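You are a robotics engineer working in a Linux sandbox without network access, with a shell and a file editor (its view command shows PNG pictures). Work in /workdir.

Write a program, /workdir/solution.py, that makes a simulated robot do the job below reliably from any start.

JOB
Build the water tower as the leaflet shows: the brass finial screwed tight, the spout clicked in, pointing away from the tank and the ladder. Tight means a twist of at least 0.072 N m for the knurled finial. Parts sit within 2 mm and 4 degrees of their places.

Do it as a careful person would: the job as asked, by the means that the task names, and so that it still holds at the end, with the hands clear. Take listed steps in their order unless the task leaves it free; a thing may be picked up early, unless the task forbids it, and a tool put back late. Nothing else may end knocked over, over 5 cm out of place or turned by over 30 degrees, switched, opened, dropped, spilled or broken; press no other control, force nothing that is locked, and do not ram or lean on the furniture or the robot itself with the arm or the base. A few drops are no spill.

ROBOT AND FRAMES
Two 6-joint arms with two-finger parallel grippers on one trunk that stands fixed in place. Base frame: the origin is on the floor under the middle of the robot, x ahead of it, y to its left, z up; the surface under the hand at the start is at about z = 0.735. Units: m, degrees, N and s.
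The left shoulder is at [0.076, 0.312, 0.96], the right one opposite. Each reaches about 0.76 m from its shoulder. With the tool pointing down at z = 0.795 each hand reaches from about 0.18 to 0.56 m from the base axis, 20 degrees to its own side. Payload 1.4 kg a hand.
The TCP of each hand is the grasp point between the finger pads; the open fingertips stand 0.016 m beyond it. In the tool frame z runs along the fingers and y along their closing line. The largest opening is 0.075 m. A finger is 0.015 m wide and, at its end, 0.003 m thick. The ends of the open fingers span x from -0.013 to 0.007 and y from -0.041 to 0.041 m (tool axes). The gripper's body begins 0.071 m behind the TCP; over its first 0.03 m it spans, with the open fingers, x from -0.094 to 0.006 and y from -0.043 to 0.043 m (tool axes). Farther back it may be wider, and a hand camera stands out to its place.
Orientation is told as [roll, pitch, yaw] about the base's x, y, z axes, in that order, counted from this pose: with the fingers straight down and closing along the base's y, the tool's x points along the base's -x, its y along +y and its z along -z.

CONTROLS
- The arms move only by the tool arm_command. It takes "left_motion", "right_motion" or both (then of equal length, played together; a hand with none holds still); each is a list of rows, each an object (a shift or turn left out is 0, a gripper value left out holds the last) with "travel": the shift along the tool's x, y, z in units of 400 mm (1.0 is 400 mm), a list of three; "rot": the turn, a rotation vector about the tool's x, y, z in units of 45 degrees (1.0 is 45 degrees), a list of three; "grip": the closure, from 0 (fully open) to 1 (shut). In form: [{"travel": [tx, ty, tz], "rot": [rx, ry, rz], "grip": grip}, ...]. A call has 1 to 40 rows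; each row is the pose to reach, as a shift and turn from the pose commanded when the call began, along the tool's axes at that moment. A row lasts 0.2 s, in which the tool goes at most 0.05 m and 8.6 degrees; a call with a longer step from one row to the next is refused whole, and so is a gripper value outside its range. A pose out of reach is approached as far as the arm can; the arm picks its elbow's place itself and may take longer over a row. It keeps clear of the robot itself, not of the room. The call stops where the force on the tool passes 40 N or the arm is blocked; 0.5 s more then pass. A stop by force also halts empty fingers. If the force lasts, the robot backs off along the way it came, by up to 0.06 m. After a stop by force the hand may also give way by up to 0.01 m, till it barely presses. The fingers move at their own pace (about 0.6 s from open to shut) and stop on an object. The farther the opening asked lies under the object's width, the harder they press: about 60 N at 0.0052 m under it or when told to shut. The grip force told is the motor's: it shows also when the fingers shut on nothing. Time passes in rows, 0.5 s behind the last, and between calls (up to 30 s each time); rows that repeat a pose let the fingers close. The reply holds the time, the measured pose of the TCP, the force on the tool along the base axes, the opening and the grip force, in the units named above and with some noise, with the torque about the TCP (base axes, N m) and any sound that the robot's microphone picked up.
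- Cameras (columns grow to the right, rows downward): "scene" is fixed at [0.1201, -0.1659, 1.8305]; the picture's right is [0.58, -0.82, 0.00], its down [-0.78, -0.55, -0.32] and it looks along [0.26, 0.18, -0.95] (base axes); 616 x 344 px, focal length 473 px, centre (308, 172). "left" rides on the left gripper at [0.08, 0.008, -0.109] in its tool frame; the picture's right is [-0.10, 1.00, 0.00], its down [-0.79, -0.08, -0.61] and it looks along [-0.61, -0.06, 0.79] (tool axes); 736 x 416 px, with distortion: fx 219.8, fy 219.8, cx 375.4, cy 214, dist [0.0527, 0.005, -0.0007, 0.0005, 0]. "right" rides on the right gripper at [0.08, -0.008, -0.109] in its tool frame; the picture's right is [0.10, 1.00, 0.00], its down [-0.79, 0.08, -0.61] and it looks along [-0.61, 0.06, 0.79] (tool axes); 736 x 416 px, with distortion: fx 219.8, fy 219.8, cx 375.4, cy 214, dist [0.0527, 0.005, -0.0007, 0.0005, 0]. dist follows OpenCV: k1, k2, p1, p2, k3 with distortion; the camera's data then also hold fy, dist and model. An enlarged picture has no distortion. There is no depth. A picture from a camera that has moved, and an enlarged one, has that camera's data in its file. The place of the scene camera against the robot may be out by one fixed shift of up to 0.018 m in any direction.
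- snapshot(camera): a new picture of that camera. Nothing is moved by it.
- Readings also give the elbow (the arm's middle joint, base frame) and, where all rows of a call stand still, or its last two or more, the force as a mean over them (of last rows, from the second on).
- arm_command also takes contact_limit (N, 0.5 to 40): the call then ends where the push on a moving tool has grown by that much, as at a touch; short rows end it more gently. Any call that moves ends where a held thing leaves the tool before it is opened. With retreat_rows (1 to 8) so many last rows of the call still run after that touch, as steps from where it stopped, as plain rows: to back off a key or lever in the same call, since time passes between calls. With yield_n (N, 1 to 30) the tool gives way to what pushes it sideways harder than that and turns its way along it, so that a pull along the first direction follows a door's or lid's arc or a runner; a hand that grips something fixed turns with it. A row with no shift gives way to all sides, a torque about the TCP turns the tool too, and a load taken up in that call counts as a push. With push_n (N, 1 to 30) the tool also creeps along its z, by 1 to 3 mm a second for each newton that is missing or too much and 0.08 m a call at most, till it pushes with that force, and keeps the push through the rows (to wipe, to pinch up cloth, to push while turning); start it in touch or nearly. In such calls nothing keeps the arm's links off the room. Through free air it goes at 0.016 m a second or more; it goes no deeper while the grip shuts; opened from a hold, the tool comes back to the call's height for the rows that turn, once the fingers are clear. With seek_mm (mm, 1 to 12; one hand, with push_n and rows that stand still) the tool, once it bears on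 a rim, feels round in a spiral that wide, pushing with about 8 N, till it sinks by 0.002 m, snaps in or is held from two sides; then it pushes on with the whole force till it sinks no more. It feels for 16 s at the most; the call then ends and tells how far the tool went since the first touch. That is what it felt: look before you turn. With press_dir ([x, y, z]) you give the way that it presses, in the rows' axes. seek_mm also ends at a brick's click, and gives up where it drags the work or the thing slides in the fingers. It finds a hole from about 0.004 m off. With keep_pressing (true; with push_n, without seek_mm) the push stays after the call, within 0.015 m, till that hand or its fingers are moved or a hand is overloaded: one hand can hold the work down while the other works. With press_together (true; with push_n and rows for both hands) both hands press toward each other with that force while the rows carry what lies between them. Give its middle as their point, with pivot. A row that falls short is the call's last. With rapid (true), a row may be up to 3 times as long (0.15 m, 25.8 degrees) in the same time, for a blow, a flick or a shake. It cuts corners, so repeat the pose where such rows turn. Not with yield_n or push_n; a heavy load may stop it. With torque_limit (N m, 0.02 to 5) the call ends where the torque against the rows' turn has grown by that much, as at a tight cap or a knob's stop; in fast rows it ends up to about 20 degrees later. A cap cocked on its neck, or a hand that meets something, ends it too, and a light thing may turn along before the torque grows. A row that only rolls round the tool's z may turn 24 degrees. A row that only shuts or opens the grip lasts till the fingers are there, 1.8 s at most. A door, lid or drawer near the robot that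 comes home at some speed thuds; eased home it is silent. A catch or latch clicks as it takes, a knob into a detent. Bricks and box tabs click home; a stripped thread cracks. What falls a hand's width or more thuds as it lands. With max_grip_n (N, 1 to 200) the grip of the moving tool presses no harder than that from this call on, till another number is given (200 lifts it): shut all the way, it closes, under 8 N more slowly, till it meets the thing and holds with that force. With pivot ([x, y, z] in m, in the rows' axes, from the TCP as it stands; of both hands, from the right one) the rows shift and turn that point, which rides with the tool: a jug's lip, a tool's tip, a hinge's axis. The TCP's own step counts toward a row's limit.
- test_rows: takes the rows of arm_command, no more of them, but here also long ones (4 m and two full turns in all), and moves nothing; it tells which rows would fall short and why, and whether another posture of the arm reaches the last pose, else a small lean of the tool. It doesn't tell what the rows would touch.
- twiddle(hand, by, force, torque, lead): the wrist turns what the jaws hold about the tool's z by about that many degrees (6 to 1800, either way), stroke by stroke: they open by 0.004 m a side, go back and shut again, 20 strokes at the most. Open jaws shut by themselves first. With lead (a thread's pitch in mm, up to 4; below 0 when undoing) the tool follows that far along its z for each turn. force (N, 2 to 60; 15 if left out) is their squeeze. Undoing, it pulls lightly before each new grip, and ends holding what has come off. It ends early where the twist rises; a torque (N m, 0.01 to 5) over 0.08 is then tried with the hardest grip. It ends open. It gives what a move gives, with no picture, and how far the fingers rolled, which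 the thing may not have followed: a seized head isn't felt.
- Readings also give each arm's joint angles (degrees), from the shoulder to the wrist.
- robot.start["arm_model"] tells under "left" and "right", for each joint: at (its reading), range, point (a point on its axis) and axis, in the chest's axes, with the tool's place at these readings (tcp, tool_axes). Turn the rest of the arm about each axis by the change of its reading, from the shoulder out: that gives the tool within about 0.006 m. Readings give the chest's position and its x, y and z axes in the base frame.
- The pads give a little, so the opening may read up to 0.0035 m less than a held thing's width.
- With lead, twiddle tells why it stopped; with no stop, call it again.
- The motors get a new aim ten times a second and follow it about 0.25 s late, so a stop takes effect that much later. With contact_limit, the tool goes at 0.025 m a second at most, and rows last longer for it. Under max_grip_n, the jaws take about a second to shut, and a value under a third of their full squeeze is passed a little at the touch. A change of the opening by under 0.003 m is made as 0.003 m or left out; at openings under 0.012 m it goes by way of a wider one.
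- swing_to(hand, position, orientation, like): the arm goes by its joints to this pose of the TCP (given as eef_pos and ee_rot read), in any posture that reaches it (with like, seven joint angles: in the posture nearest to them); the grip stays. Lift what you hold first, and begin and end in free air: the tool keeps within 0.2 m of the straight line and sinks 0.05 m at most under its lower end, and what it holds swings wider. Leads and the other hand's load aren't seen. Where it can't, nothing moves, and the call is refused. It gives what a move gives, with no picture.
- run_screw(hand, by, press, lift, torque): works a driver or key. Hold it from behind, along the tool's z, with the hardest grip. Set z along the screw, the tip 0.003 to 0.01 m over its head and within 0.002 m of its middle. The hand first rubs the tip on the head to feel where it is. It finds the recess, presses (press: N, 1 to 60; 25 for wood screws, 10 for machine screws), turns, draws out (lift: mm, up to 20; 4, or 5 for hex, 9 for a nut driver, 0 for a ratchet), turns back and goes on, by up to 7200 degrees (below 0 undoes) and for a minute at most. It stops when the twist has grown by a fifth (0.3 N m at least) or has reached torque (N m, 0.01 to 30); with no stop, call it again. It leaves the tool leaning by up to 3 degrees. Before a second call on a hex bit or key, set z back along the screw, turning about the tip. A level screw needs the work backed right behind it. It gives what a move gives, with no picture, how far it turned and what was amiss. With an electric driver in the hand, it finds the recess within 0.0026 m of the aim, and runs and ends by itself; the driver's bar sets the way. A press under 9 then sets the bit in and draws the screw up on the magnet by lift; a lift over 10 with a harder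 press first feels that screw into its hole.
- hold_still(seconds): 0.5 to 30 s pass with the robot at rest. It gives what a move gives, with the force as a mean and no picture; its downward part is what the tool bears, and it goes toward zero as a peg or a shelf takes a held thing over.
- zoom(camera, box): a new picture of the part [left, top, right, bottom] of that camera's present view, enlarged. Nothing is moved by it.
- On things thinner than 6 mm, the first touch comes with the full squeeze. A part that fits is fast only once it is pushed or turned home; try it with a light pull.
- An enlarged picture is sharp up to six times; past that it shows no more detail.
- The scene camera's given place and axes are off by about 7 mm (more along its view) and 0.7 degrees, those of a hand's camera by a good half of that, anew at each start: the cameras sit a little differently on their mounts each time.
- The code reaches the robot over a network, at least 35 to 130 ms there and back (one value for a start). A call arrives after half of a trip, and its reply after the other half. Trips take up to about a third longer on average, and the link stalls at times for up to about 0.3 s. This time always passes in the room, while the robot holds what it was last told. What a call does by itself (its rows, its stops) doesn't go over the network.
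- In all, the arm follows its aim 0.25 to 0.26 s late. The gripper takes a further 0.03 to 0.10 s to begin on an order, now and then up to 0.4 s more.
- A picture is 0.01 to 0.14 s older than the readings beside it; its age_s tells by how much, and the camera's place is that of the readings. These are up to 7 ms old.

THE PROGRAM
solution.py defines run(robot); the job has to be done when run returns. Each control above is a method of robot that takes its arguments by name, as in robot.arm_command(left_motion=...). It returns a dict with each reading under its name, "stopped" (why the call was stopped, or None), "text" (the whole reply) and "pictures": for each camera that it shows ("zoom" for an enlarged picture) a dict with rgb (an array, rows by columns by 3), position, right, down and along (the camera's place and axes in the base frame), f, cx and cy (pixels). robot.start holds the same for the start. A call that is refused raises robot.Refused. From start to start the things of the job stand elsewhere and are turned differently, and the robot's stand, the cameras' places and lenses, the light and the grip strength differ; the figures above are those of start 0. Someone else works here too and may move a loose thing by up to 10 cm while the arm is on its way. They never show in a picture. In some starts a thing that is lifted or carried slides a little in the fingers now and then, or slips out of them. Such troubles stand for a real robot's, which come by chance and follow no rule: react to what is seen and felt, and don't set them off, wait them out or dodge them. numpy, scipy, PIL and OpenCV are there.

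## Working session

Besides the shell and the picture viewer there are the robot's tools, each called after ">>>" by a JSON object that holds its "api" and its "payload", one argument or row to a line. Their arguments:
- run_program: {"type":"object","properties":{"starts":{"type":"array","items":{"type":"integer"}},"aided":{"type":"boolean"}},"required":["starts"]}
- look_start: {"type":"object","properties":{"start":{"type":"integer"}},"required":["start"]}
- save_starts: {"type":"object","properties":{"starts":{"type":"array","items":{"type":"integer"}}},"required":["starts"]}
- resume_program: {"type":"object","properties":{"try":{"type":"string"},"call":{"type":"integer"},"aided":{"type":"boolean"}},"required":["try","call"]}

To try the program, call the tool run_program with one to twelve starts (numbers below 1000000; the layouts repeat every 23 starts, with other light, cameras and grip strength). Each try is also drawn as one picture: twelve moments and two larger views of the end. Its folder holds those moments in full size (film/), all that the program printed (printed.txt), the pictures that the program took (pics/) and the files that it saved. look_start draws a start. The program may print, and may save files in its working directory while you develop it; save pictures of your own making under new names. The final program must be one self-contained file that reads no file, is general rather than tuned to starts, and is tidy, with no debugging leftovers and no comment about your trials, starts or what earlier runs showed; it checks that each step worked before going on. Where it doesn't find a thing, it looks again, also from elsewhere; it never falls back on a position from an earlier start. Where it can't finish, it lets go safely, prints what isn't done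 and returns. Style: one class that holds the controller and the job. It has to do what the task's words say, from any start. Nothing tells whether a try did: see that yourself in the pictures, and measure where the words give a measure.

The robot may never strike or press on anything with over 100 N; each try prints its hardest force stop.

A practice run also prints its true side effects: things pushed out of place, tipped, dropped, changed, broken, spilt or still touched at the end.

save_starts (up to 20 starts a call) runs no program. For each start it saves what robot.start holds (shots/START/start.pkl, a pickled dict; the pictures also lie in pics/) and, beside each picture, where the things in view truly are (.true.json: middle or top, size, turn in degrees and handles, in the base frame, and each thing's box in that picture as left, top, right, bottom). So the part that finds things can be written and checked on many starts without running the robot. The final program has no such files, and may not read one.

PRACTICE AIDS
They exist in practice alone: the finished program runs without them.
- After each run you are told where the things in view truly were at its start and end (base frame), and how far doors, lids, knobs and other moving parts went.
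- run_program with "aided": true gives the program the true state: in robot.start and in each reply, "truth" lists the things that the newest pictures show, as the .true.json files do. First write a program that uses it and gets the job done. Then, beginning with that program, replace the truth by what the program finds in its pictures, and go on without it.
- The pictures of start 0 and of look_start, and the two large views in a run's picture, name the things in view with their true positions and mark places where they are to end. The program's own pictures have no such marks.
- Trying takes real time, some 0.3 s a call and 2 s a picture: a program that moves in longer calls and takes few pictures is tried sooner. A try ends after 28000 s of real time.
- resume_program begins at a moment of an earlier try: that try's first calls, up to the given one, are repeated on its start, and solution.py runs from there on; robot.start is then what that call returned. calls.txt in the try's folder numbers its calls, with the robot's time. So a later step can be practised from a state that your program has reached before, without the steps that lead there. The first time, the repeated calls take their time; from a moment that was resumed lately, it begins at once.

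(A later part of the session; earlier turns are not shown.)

View /workdir/view/a.png

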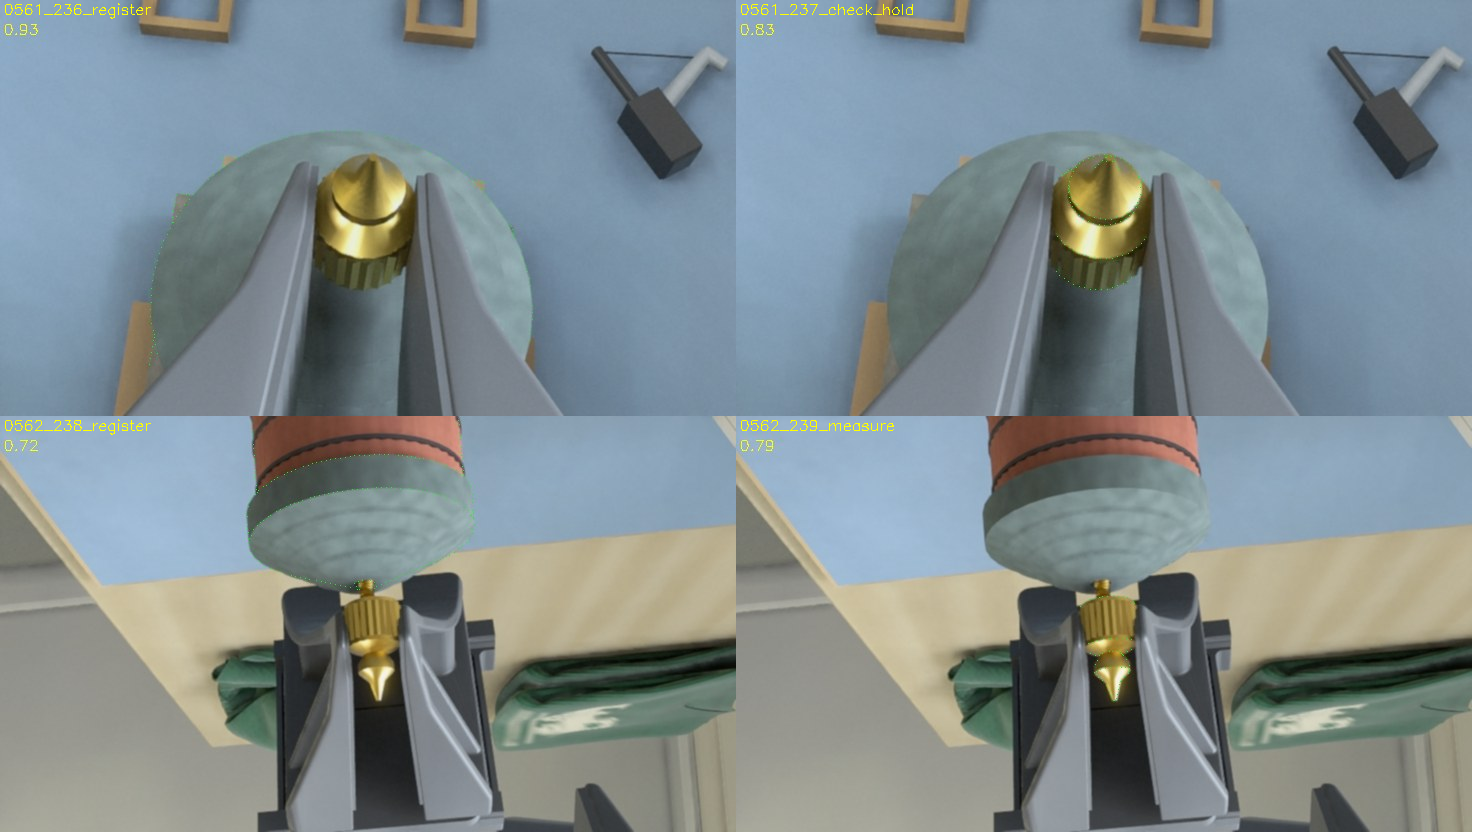

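```bash
cd /workdir && wc -l src/*.py && cat src/h4_handle.py
```

```text
    12 src/00_head.py
    93 src/a_geom.py
   150 src/b_shape.py
   195 src/c_vision.py
   128 src/d_arm.py
    66 src/e_models.py
   241 src/f_plan.py
   186 src/g_find.py
   290 src/h1_motion.py
   145 src/h2_look.py
    92 src/h3_plan.py
   301 src/h4_handle.py
    94 src/h5_fasten.py
   154 src/h5_nudge.py
   103 src/h6_job.py
  2250 total
    # ------------------------------------------------------------ taking and putting

    @staticmethod
    def around(part, frame, *more):
        """Points that a close picture of the part at this pose should take in."""
        corners = carry(frame, part.kind.box.corners)
        return np.vstack([corners + 8 * MM * sign * axis for sign in (-1, 1) for axis in np.eye(3)] + list(more))

    def find_again(self, hand, part):
        """Finds a part that is not where it was expected, first from where the hand is."""
        part.last_pose, part.pose = part.pose, None
        (view, eye), = self.look(hand)
        self.identify(hand, part, view, eye)
        self.find(part)

    def find(self, part):
        self.search([part], 20)
        if part.pose is None:
            raise RuntimeError(f"the {part.kind.name} is not to be seen")
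        self.judge(part)

    def judge(self, part):
        """Notes whether the part is seated; the finial and the spout are judged by the twist and the click instead."""
        error = gap(part.pose, least_spun(part.kind, self.seat_of(part), part.pose))
        seated = np.linalg.norm(error[:3]) < 1.8 * MM and np.linalg.norm(error[3:]) < 3 * DEG
        part.fitted = seated and part.kind.name not in ("finial", "spout")

    def trim(self, hand, tool, within):
        """Corrects the aim until the tool itself, which trails it, is at this pose."""
        for gain in (0.9, 0.7, 0.6, 0.6):
            error = gap(self.tool(hand), tool)
            if np.linalg.norm(error[:3] * (1, 1, 0.7)) < within and np.linalg.norm(error[3:]) < 0.8 * DEG:
                break
            self.glide(hand, [nudge(self.aimed(hand), gain * error)], 3 * MM)

    def approach(self, hand, part, tool, width):
        """The opening that passes the part and its neighbours best, and how far off the fingers are clear of it."""
        own, others = carry(part.pose, part.kind.skin), self.obstacles(hand, part)[0]
        way = [backed_off(tool, distance) for distance in np.linspace(0, HOVER, 4)]

        def risk(opening):
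            solid = hand_solid(opening)
            return sum(np.exp(-min(point_clearance(solid, t, points) for t in way) / (2 * MM)) for points in (own, others))

        hover = HOVER
        while (hover < 75 * MM and point_clearance(hand_solid(0), backed_off(tool, hover), own) < 10 * MM
               and joint_room(hand.links, self.joints(hand, backed_off(tool, hover + 10 * MM)))[0] > 3):
            hover += 10 * MM
        return min((opening_for(width + extra * MM) for extra in (0, 4, 8, 13)), key=risk), hover

    def pick(self, hand, part, station, tool, width):
        """Takes the part; gives up, to plan anew, if it proves to be elsewhere."""
        grasp, planned = inv(part.pose) @ tool, part.pose
        self.park(self.other(hand))
        opening, hover = self.approach(hand, part, tool, width)
        self.ready_jaws(hand, opening)
        self.go(hand, backed_off(tool, hover))
        guess, doubt = at_rest(part.kind, part.pose)
        if not self.refit(part, self.look(hand, self.around(part, part.pose))[-1:], doubt, guess):
            return self.find_again(hand, part)
        moved_by = gap(planned, part.pose)
        if np.linalg.norm(moved_by[:3]) > 4 * MM or np.linalg.norm(moved_by[3:]) > 5 * DEG:
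            return
        tool = part.pose @ grasp
        self.trim(hand, backed_off(tool, hover - 4 * MM), 2 * MM)
        self.glide(hand, [backed_off(tool, 15 * MM)], 7 * MM)
        self.glide(hand, [shift(z=1 * MM) @ tool], 4 * MM)
        views = self.look(hand, self.around(part, part.pose), wide=False)
        if not self.refit(part, views, spread((0.8, 0.8, 0.4), (0.3, 0.3, 1.5))):
            self.glide(hand, [backed_off(tool, hover)])
            return self.find_again(hand, part)
        self.trim(hand, part.pose @ grasp, 0.9 * MM)
        tool = self.tool(hand)
        self.set_jaws(hand, 0.0)
        if not width - 3.5 * MM < hand.width < width + 2 * MM:
            self.set_jaws(hand, opening)
            self.glide(hand, [backed_off(tool, hover)])
            return self.find_again(hand, part)
        # The pads square and centre the part; only its place along them depends on where the tool came to rest.
        hand.part, hand.span = part, width
        hand.hold = nudge(inv(grasp), gap(inv(grasp), inv(tool) @ part.pose) * (1, 0, 1, 0, 1, 0))
        if not self.started(part):
            raised = shift(z=station.rise) @ self.aimed(hand)
            self.glide(hand, [raised], 4 * MM)
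            self.check_hold(hand, self.look(hand, self.around(part, self.held_pose(hand)), wide=False)[-1])
            self.glide(hand, [backed_off(raised, standoff(station))])

    def check_hold(self, hand, view, always=False):
        """Sees in the hand's own picture whether the part has slid in the fingers; gives the doubt that is left."""
        part, tool = hand.part, self.tool(hand)
        axes = np.kron(np.eye(2), tool[:3, :3])
        found = fit([view], [(part.kind.body, self.held_pose(hand))], tool[:3, 3], spread((3, 0.4, 3), (0.3, 6, 0.3), tool[:3, :3]),
                    self.blockers([part]) + FIXTURES, 320, 8)
        if found.share < 0.55 or found.count < 15:
            return spread((1.5, 0.3, 1.5), (0.02, 3, 0.02), tool[:3, :3])
        sliding = axes @ np.diag([1, 1, 1, 0, 1, 0]) @ axes.T
        step = sliding @ found.step
        doubt = 2 * sliding @ found.cov @ sliding + spread(0.25, (0.02, 0.6, 0.02), tool[:3, :3])
        if always or step @ np.linalg.solve(doubt, step) > 16:
            hand.hold = inv(tool) @ nudge(tool, step) @ hand.hold
        return doubt

    def watch(self, worker, frames, at_tower):
        """Posts the free hand's camera beside the work, where the arms leave room for it."""
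        hand = self.other(worker)
        if hand.width < WIDEST - 4 * MM:
            self.ready_jaws(hand, WIDEST)
        for end in itertools.islice(self.posts(worker, frames), 0, 15, 3):
            way = self.route(hand, end)
            if way:
                self.travel(hand, way)
                self.look(hand)
                if at_tower:
                    self.register(hand, BASE.corners, at_tower)
                if hand.sure:
                    return
        self.park(hand)

    def measure(self, hand, target, at_tower):
        """Measures the held part against its target with the hand's own camera and the one that watches."""
        part, watcher = hand.part, self.other(hand)
        focus = self.around(part, self.held_pose(hand), carry(target, part.kind.box.corners * (1.5, 1.5, 0)) - 22 * MM * EZ)
        view, hand_doubt = self.register(hand, focus, at_tower)
        hand_doubt = block_diag(hand_doubt[:3, :3], np.zeros((3, 3)))
        doubt = hand_doubt + self.check_hold(hand, view, always=not watcher.parked)
        if not watcher.parked:
            view, _ = self.register(watcher, focus, at_tower)
            frame, centre = self.held_pose(hand), pose(None, self.tool(hand)[:3, 3])
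            found = fit([view], [(part.kind.body, frame)], centre[:3, 3], doubt,
                        self.blockers([part]) + FIXTURES, 320, 6)
            if found.share > 0.5 and found.count > 20:
                hand.drift = nudge(centre, hand_doubt @ np.linalg.solve(doubt, found.step)) @ inv(centre) @ hand.drift
                hand.hold = inv(self.tool(hand)) @ found.motion @ frame

    def steer(self, hand, target, at_tower):
        """Brings the held part to the target pose by sight."""
        for _ in range(3):
            self.measure(hand, target, at_tower)
            target = least_spun(hand.part.kind, target, self.held_pose(hand))
            error = gap(self.held_pose(hand), target)
            self.trim(hand, target @ inv(hand.hold), 0.55 * MM)
            if np.linalg.norm(error[:3]) < 2.5 * MM and np.linalg.norm(error[3:]) < 1.5 * DEG:
                break
        return target

    def lower(self, hand, height, step=1.5 * MM):
        """Aims the held part's foot straight down, or up, at this height, and tells how far above that it stays."""
        aim = self.aimed(hand)
        self.glide(hand, [shift(z=height - (aim @ hand.hold)[2, 3]) @ aim], step)
        return self.held_pose(hand)[2, 3] - height

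    def has_sunk(self, hand, mouth):
        """Whether the held part's foot, aimed well below the mouth, has gone through it and not slid in the fingers."""
        part, hold, height = hand.part, hand.hold, self.held_pose(hand)[2, 3]
        if height > mouth - 3 * MM:
            return False
        self.glide(hand, [self.tool(hand)])
        tool = self.tool(hand)
        self.check_hold(hand, (self.picture(hand, self.around(part, tool @ hold)), tool @ hand.mount))
        return height + (tool @ (hand.hold - hold))[2, 3] < mouth - 3 * MM

    def bear(self, hand, path, step=1.2 * MM):
        """Moves the held part through (pose, force) pairs, aiming past each as far as the joints give to that force."""
        frames, forces = (np.array(column, float) for column in zip(*path))
        q = self.joints(hand, frames @ inv(hand.hold))
        tools, points, axes = forward(hand.links, q)
        levers = np.cross(axes, (tools @ hand.hold)[:, None, :3, 3] - points)
        self.glide(hand, self.tools(hand, q + np.einsum("njk,nk->nj", levers, forces) / STIFFNESS), step)

    def jiggle(self, hand):
        """Rubs the held part to and fro, bearing lightly on what has stopped it; tells whether it has then dropped."""
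        height, aim = self.held_pose(hand)[2, 3], self.aimed(hand)
        aim = shift(z=height - 4.5 * MM - (aim @ hand.hold)[2, 3]) @ aim
        petals = [2.2 * MM * np.sin(2 * t) * np.array([np.cos(t), np.sin(t)]) for t in np.linspace(0, 2 * np.pi, 25)]
        self.glide(hand, [shift(*aside) @ aim for aside in petals])
        return self.held_pose(hand)[2, 3] < height - 2 * MM

    def slide_down(self, hand, target, height):
        """Threads the held part down the rod in short stages, easing it where it catches; gives the target as spun."""
        level = min((ROD_TOP + 6) * MM, self.held_pose(hand)[2, 3] + 3 * MM)
        for attempt in range(7):
            self.lower(hand, level, 3 * MM)
            aside = self.rng.normal(0, 0.7 * MM, 2) * (attempt > 2)
            self.steer(hand, shift(*aside, level - target[2, 3]) @ target, True)
            target = least_spun(hand.part.kind, target, self.held_pose(hand))
            while level > height:
                stage, before = (4.5 if level > (ROD_TOP - 20) * MM else 9) * MM, self.held_pose(hand)[2, 3]
                level = max(level - stage, height)
                caught = self.lower(hand, level, 3 * MM) > 3.5 * MM and before - self.held_pose(hand)[2, 3] < 0.45 * stage
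                if caught and not self.jiggle(hand):
                    break
            else:
                return target
            level = self.held_pose(hand)[2, 3] + 7 * MM
        raise RuntimeError(f"the {hand.part.kind.name} does not slide down the rod")

    def leans(self, hand, target, most):
        """The foot's four corners, nearest to the wrist first, each with how far the part can lean toward it."""
        corners = carry(pose(target[:3, :3]), list(itertools.product((1, -1), (1, -1), (0,))))
        stem = [moved(p, hand.hold) for p in hand.part.kind.body.pieces if p.corners[:, 2].min() > 11 * MM]
        solid, obstacles, options = hand_solid(hand.width, stem), self.obstacles(hand), most * np.array([1, 0.75, 0.5])
        for corner in corners[np.argsort(corners @ self.tool(hand)[:3, 2])]:
            q = self.joints(hand, [tipped(target, corner, lean, 0.5, 4) @ inv(hand.hold) for lean in options])
            fine = [lean for lean, end in zip(options, q) if joint_room(hand.links, end[None])[0] > 1
                    and next(self.clearances(hand, solid, end[None], obstacles)) > 0]
            yield corner, fine[0] if fine else 0.35 * most

    def slide_in(self, hand, rim, corner, lean, back, push=0.6, side=2.5, press=3.2):
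        """Leans a square foot, slides its lowest corner into that corner of the socket, and rights it."""
        down = -press * EZ
        self.bear(hand, [(tipped(rim, corner, lean, -back, 3), 0 * EZ), (tipped(rim, corner, lean, -back, 0), down),
                         (tipped(rim, corner, lean, -back / 2, 0), down + side * corner),
                         (tipped(rim, corner, lean, push, -0.7), down + side * corner),
                         (tipped(rim, corner, lean / 2, push / 2, -2), down + side / 2 * corner),
                         (tipped(rim, corner, 0, 0, -4), down)])

    def plug_in(self, hand, target, mouth, at_tower):
        """Works a square foot into its socket, by one corner after another."""
        rim = shift(z=mouth - target[2, 3]) @ target
        corners = list(self.leans(hand, target, 1.2))[::-1] if on_rod(target) else list(self.leans(hand, target, 4.0))
        for corner, lean in (corners + corners[:2]) * 2:
            self.lower(hand, mouth + 5 * MM, 4 * MM)
            self.steer(hand, shift(z=5 * MM) @ rim, at_tower)
            self.slide_in(hand, rim, corner, lean, 1.0 if on_rod(target) else 2.4)
            if self.snapped(hand.part) or self.has_sunk(hand, mouth):
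                return
        raise RuntimeError(f"the {hand.part.kind.name} does not go into its socket")

    def onto_pins(self, hand, target, mouth):
        """Lowers the deck over the legs' pins, stirring it where it bears on them."""
        rim = shift(z=mouth - target[2, 3]) @ target
        for radius, twist in ((0, 0), (1, 1.5), (1.5, 3), (2, 4)):
            self.lower(hand, mouth + 5 * MM, 4 * MM)
            self.steer(hand, shift(z=5 * MM) @ rim, True)
            stir = [shift(radius * MM * np.cos(t), radius * MM * np.sin(t), -3.5 * MM) @ rim @ spin(EZ, twist * np.sin(2 * t))
                    for t in np.linspace(0, 2 * np.pi, 13) if radius]
            path = [shift(z=-3 * MM) @ rim] + stir + [shift(z=-8 * MM) @ rim]
            self.glide(hand, [frame @ inv(hand.hold) for frame in path], 1.2 * MM)
            if self.has_sunk(hand, mouth):
                return
        raise RuntimeError("the deck does not go onto the legs")

    def enter(self, hand, station, target):
        """Brings the held part through each mouth on the way to its place; gives the pose that it is to be left in."""
        name = hand.part.kind.name
        if name == "finial":
            return self.start_thread(hand)
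        if on_rod(target):
            target = self.slide_down(hand, target, (target[2, 3] if len(station.mouths) == 1 else station.mouths[1]) + 5 * MM)
        if name == "deck":
            self.onto_pins(hand, target, station.mouths[-1])
        elif name not in ("tank", "roof"):
            self.plug_in(hand, target, station.mouths[-1], station.seat)
        if name == "spout" and station.seat:
            self.click_home(hand, target)
        return target

    def put(self, hand, part, station, tool):
        """Carries the held part to the station and sets it down; gives up, to plan anew, if it has slid on the way."""
        target, hold = tool @ hand.hold, hand.hold
        self.go(hand, backed_off(shift(z=station.rise) @ tool, standoff(station)))
        self.check_hold(hand, self.look(hand, self.around(part, self.held_pose(hand)))[-1])
        slid, self.clicked = gap(hold, hand.hold), False
        if np.linalg.norm(slid[:3]) < 4 * MM and np.linalg.norm(slid[3:]) < 5 * DEG:
            self.set_down(hand, part, station, target)

    def put_back(self, hand):
        self.put(hand, hand.part, self.stations(hand.part, False)[1], hand.part.pose @ inv(hand.hold))

    def set_down(self, hand, part, station, target):
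        """Works the held part into its place at the station, lets go and looks at it."""
        if len(station.mouths):
            self.watch(hand, [shift(z=station.mouths[0] + 3 * MM - target[2, 3]) @ target, target], station.seat)
        if not self.started(part):
            self.glide(hand, [shift(z=station.rise) @ target @ inv(hand.hold)])
        if len(station.mouths):
            target = self.enter(hand, station, target)
        else:
            self.lower(hand, target[2, 3] + 4 * MM, 4 * MM)
            self.steer(hand, shift(z=3 * MM) @ target, False)
        self.lower(hand, target[2, 3] - 1.5 * MM)
        self.release(hand, target)
        if not part.fitted:
            self.inspect(hand, part, station.seat)

    def release(self, hand, frame):
        hand.part.fitted = self.snapped(hand.part)
        hand.part.pose, hand.part, tool = frame, None, self.tool(hand)
        self.set_jaws(hand, opening_for(hand.span))
        self.glide(hand, [backed_off(tool, 15 * MM)], 5 * MM)
        self.glide(hand, [backed_off(tool, HOVER)])

    def inspect(self, hand, part, at_tower):
        """Sees where the part has come to rest, and whether that is its seat."""
        focus = self.around(part, part.pose, carry(part.pose, part.kind.box.corners * (1.5, 1.5, 0)) - 22 * MM * EZ)
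        views = [self.register(h, focus, at_tower)[0] for h in self.hands.values() if not h.parked]
        choices = [views] + [[view] for view in views if len(views) > 1]
        if any(self.refit(part, some, spread((1.5, 1.5, 3), (2, 2, 3))) for some in choices):
            self.judge(part)
        else:
            self.find_again(hand, part)
```

```bash
cd /workdir && cat src/h5_fasten.py src/h6_job.py
```

```text
    # ------------------------------------------------------------ screwing and clicking

    def free_turn(self, hand, tool, width, obstacles):
        """Tool poses along the longest clockwise stroke about the rod that the arm can make from this one."""
        tools = np.array([spin(EZ, -degrees) @ tool for degrees in np.arange(0, STROKE, 3.9)])
        q = self.joints(hand, tools)
        fine = (joint_room(hand.links, q) > 5) & (np.abs(np.diff(q, axis=0, prepend=q[:1])).max(1) < 9 * DEG)
        q = q[:np.argmin(np.r_[fine, False])]
        rooms = self.clearances(hand, hand_solid(width), q, obstacles) if len(q) else ()
        return tools[:len(list(itertools.takewhile(lambda room: room > 0, rooms)))]

    def start_thread(self, hand):
        """Sets the finial on the rod's tip and gives it its first turn."""
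        part = hand.part
        for attempt in range(8):
            aside = self.rng.normal(0, 0.5 * MM, 2) * (attempt > 1)
            self.lower(hand, (ROD_TOP + 4) * MM)
            target = self.steer(hand, shift(*aside, (ROD_TOP + 3) * MM), True)
            self.lower(hand, (THREAD_START - 3) * MM)
            self.measure(hand, target, True)
            foot = self.held_pose(hand)[:3, 3] / MM
            if foot[2] < THREAD_START + 1 and np.linalg.norm(foot[:2]) < 1.5:
                stroke = self.free_turn(hand, self.aimed(hand), hand.width, self.obstacles(hand, part))
                if len(stroke) > 1:
                    self.glide(hand, stroke[1:16])
                return shift(z=THREAD_START * MM)
        raise RuntimeError("the finial does not go onto the rod")

    def plan_stroke(self, part):
        """The hand that can turn the finial farthest in one stroke, and its poses for a finial at height zero."""
        obstacles, found = self.obstacles(None, part), []
        for hand, tilt, azimuth in itertools.product(self.hands.values(), (30, 40, 50), range(-10, 130, 10)):
            grasp = shift(z=9 * MM) @ leaning(azimuth, tilt) @ shift(1 * MM, 0, -11.5 * MM)
            tools = self.free_turn(hand, part.pose @ inv(pose(part.pose[:3, :3])) @ grasp, opening_for(17 * MM), obstacles)
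            if len(tools) > 12:
                room = joint_room(hand.links, self.joints(hand, tools)).min()
                found.append((len(tools) + min(room, 20) / 3 - tilt / 10, hand, grasp, len(tools)))
        if not found:
            raise RuntimeError("no room to turn the finial")
        _, hand, grasp, count = max(found, key=lambda row: row[0])
        return hand, np.array([spin(EZ, -3.9 * k) @ grasp for k in range(count)])

    def see_finial(self, hand, part):
        """The finial's height on the rod."""
        roof = self.named("roof")
        view, _ = self.register(hand, self.around(part, part.pose, self.around(roof, roof.pose)), True)
        if not self.refit(part, [view], spread((0.7, 0.7, 1.5), (1, 1, 0.1))) or not on_rod(part.pose):
            raise RuntimeError("the finial is not seen on the rod")
        return part.pose[2, 3]

    def stroke(self, hand, tools, squeeze):
        """Grips the finial, turns it along these poses and goes back; gives the turn made before the twist rose."""
        self.trim(hand, tools[0], 0.7 * MM)
        self.set_jaws(hand, 0.0, squeeze)
        if abs(hand.width - 14.5 * MM) > 2 * MM:
            raise RuntimeError("the fingers miss the finial")
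        stopped = self.glide(hand, shift(z=-1.2 * MM) @ tools[1:], torque_limit=TWIST)["stopped"]
        row = np.argmin([np.linalg.norm(gap(self.tool(hand), tool)[3:]) for tool in tools])
        self.set_jaws(hand, opening_for(17 * MM))
        self.glide(hand, tools[row::-1])
        return 3.9 * row if stopped else None

    def screw(self, part):
        """Turns the finial down the rod, stroke by stroke, until it is home and resists the twist asked for."""
        hand, tools = self.plan_stroke(part)
        hand.span = 17 * MM
        self.park(self.other(hand))
        self.ready_jaws(hand, opening_for(hand.span))
        self.go(hand, backed_off(shift(z=part.pose[2, 3]) @ tools[0], HOVER))
        self.look(hand, BASE.corners)
        self.glide(hand, [shift(z=self.see_finial(hand, part)) @ tools[0]], 5 * MM)
        heights, tight = [], 0
        while tight < 2:
            heights.append(self.see_finial(hand, part))
            idle = sum(height < heights[-1] + 0.3 * MM for height in heights)
            if idle > 9:
                raise RuntimeError("the finial does not come tight")
            turn = self.stroke(hand, shift(z=heights[-1]) @ tools, 30.0 if idle < 5 else 60.0)
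            tight += turn is not None and heights[-1] < part.seat[2, 3] + 1 * MM
        part.pose, part.fitted = shift(z=heights[-1]), True
        self.glide(hand, [backed_off(self.tool(hand), HOVER)])

    def snapped(self, part):
        """Whether this is the spout, and it has been heard to click into its pocket."""
        return self.clicked and part.kind.name == "spout" and self.held_pose(self.holder(part))[2, 3] > 50 * MM

    def click_home(self, hand, target):
        """Presses the spout into its pocket, harder and harder, until it clicks."""
        self.set_jaws(hand, 0.0, 60.0)
        for force in range(6, 44, 4):
            if self.clicked:
                break
            self.bear(hand, [(target, -force * EZ)], 1.5 * MM)
        self.bear(hand, [(target, 0 * EZ)], 3 * MM)
    # ------------------------------------------------------------ the job

    def next_part(self):
        """The first part that is not seated, or one of its kind that is in hand already."""
        missing = [part for part in self.parts if not part.fitted]
        return next((part for part in missing if part.kind is missing[0].kind and self.holder(part)), next(iter(missing), None))

    def advance(self, part):
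        """Makes the next move that brings the part nearer to its seat."""
        hand = next((hand for hand in self.hands.values() if hand.part), None)
        if self.alarmed and not (hand and self.started(hand.part)):
            self.review()
        elif hand and hand.part is not part:
            self.put_back(hand)
        elif part.pose is None:
            self.find(part)
        elif hand and self.started(part):
            target = least_spun(part.kind, self.seat_of(part), self.held_pose(hand))
            self.set_down(hand, part, self.stations(part, False)[0], target)
        elif part.kind.name == "finial" and self.started(part):
            self.screw(part)
        else:
            step = self.plan(part)
            if step and hand:
                self.put(hand, part, *step[1:3])
            elif step:
                self.pick(step[0], part, *step[1:])
            elif hand:
                self.put_back(hand)
            else:
                self.dislodge(part)

    def recover(self, again):
        """After a setback, eases the hands off the work and finds out where the part is."""
        for hand in self.hands.values():
            part = hand.part
            if part and self.snapped(part):
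                self.release(hand, self.seat_of(part))
            elif part and hand.width < hand.span - min(4 * MM, 0.7 * hand.span):
                part.pose, hand.part = self.held_pose(hand), None
                self.set_jaws(hand, opening_for(hand.span))
                self.glide(hand, [backed_off(self.tool(hand), 20 * MM)])
                self.find_again(hand, part)
            elif part and again and self.started(part) and self.held_pose(hand)[2, 3] < part.mouths[0] - 3 * MM:
                self.release(hand, self.held_pose(hand))
                self.inspect(hand, part, True)
            elif part:
                self.glide(hand, [shift(z=(3 if self.started(part) else 12) * MM) @ self.tool(hand)], 4 * MM)
            elif hand.grip == 1:
                self.set_jaws(hand, opening_for(hand.span))
                self.glide(hand, [backed_off(self.tool(hand), HOVER)], 5 * MM)

    def attempt(self, action, *args):
        """Carries out an action, and tells whether it went through without a setback."""
        try:
            action(*args)
        except self.troubles as trouble:
            print(f"Setback: {trouble}")
            return False
        return True

    def install(self, part):
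        """Works on the part, through regrasps and new beginnings, until it is seated or an earlier one needs care."""
        setbacks = 0
        while self.next_part() is part:
            part.moves += 1
            if part.moves > 40:
                raise RuntimeError(f"the {part.kind.name} could not be fitted")
            setbacks = 0 if self.attempt(self.advance, part) else setbacks + 1
            if setbacks:
                self.attempt(self.recover, setbacks > 1)

    def let_go(self, hand):
        """Leaves a held part in its seat if it has got that far, else back where it was taken from."""
        if not self.started(hand.part):
            tool = hand.part.pose @ inv(hand.hold)
            self.go(hand, backed_off(shift(z=16 * MM) @ tool, 35 * MM))
            self.glide(hand, [shift(z=16 * MM) @ tool, tool], 4 * MM)
        self.release(hand, self.held_pose(hand))

    def clear_hands(self):
        """Brings both hands back to rest, empty."""
        for hand in list(self.hands.values()) * 2:
            if not hand.part or self.attempt(self.let_go, hand):
                self.attempt(self.park, hand)

    def assemble(self):
        """Installs the parts in the leaflet's order, looking the tower over before the deck goes on and at the end."""
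        while self.next_part():
            self.install(self.next_part())
            if not self.next_part() or self.next_part() is self.named("deck"):
                self.attempt(self.review)

    def build(self):
        if any(self.attempt(self.survey) for _ in range(3)):
            self.attempt(self.assemble)
        self.clear_hands()
        missing = [part.kind.name for part in self.parts if not part.fitted]
        print("Not done: " + ", ".join(missing) if missing else "The water tower is built.")


def run(robot):
    TowerBuilder(robot).build()
```

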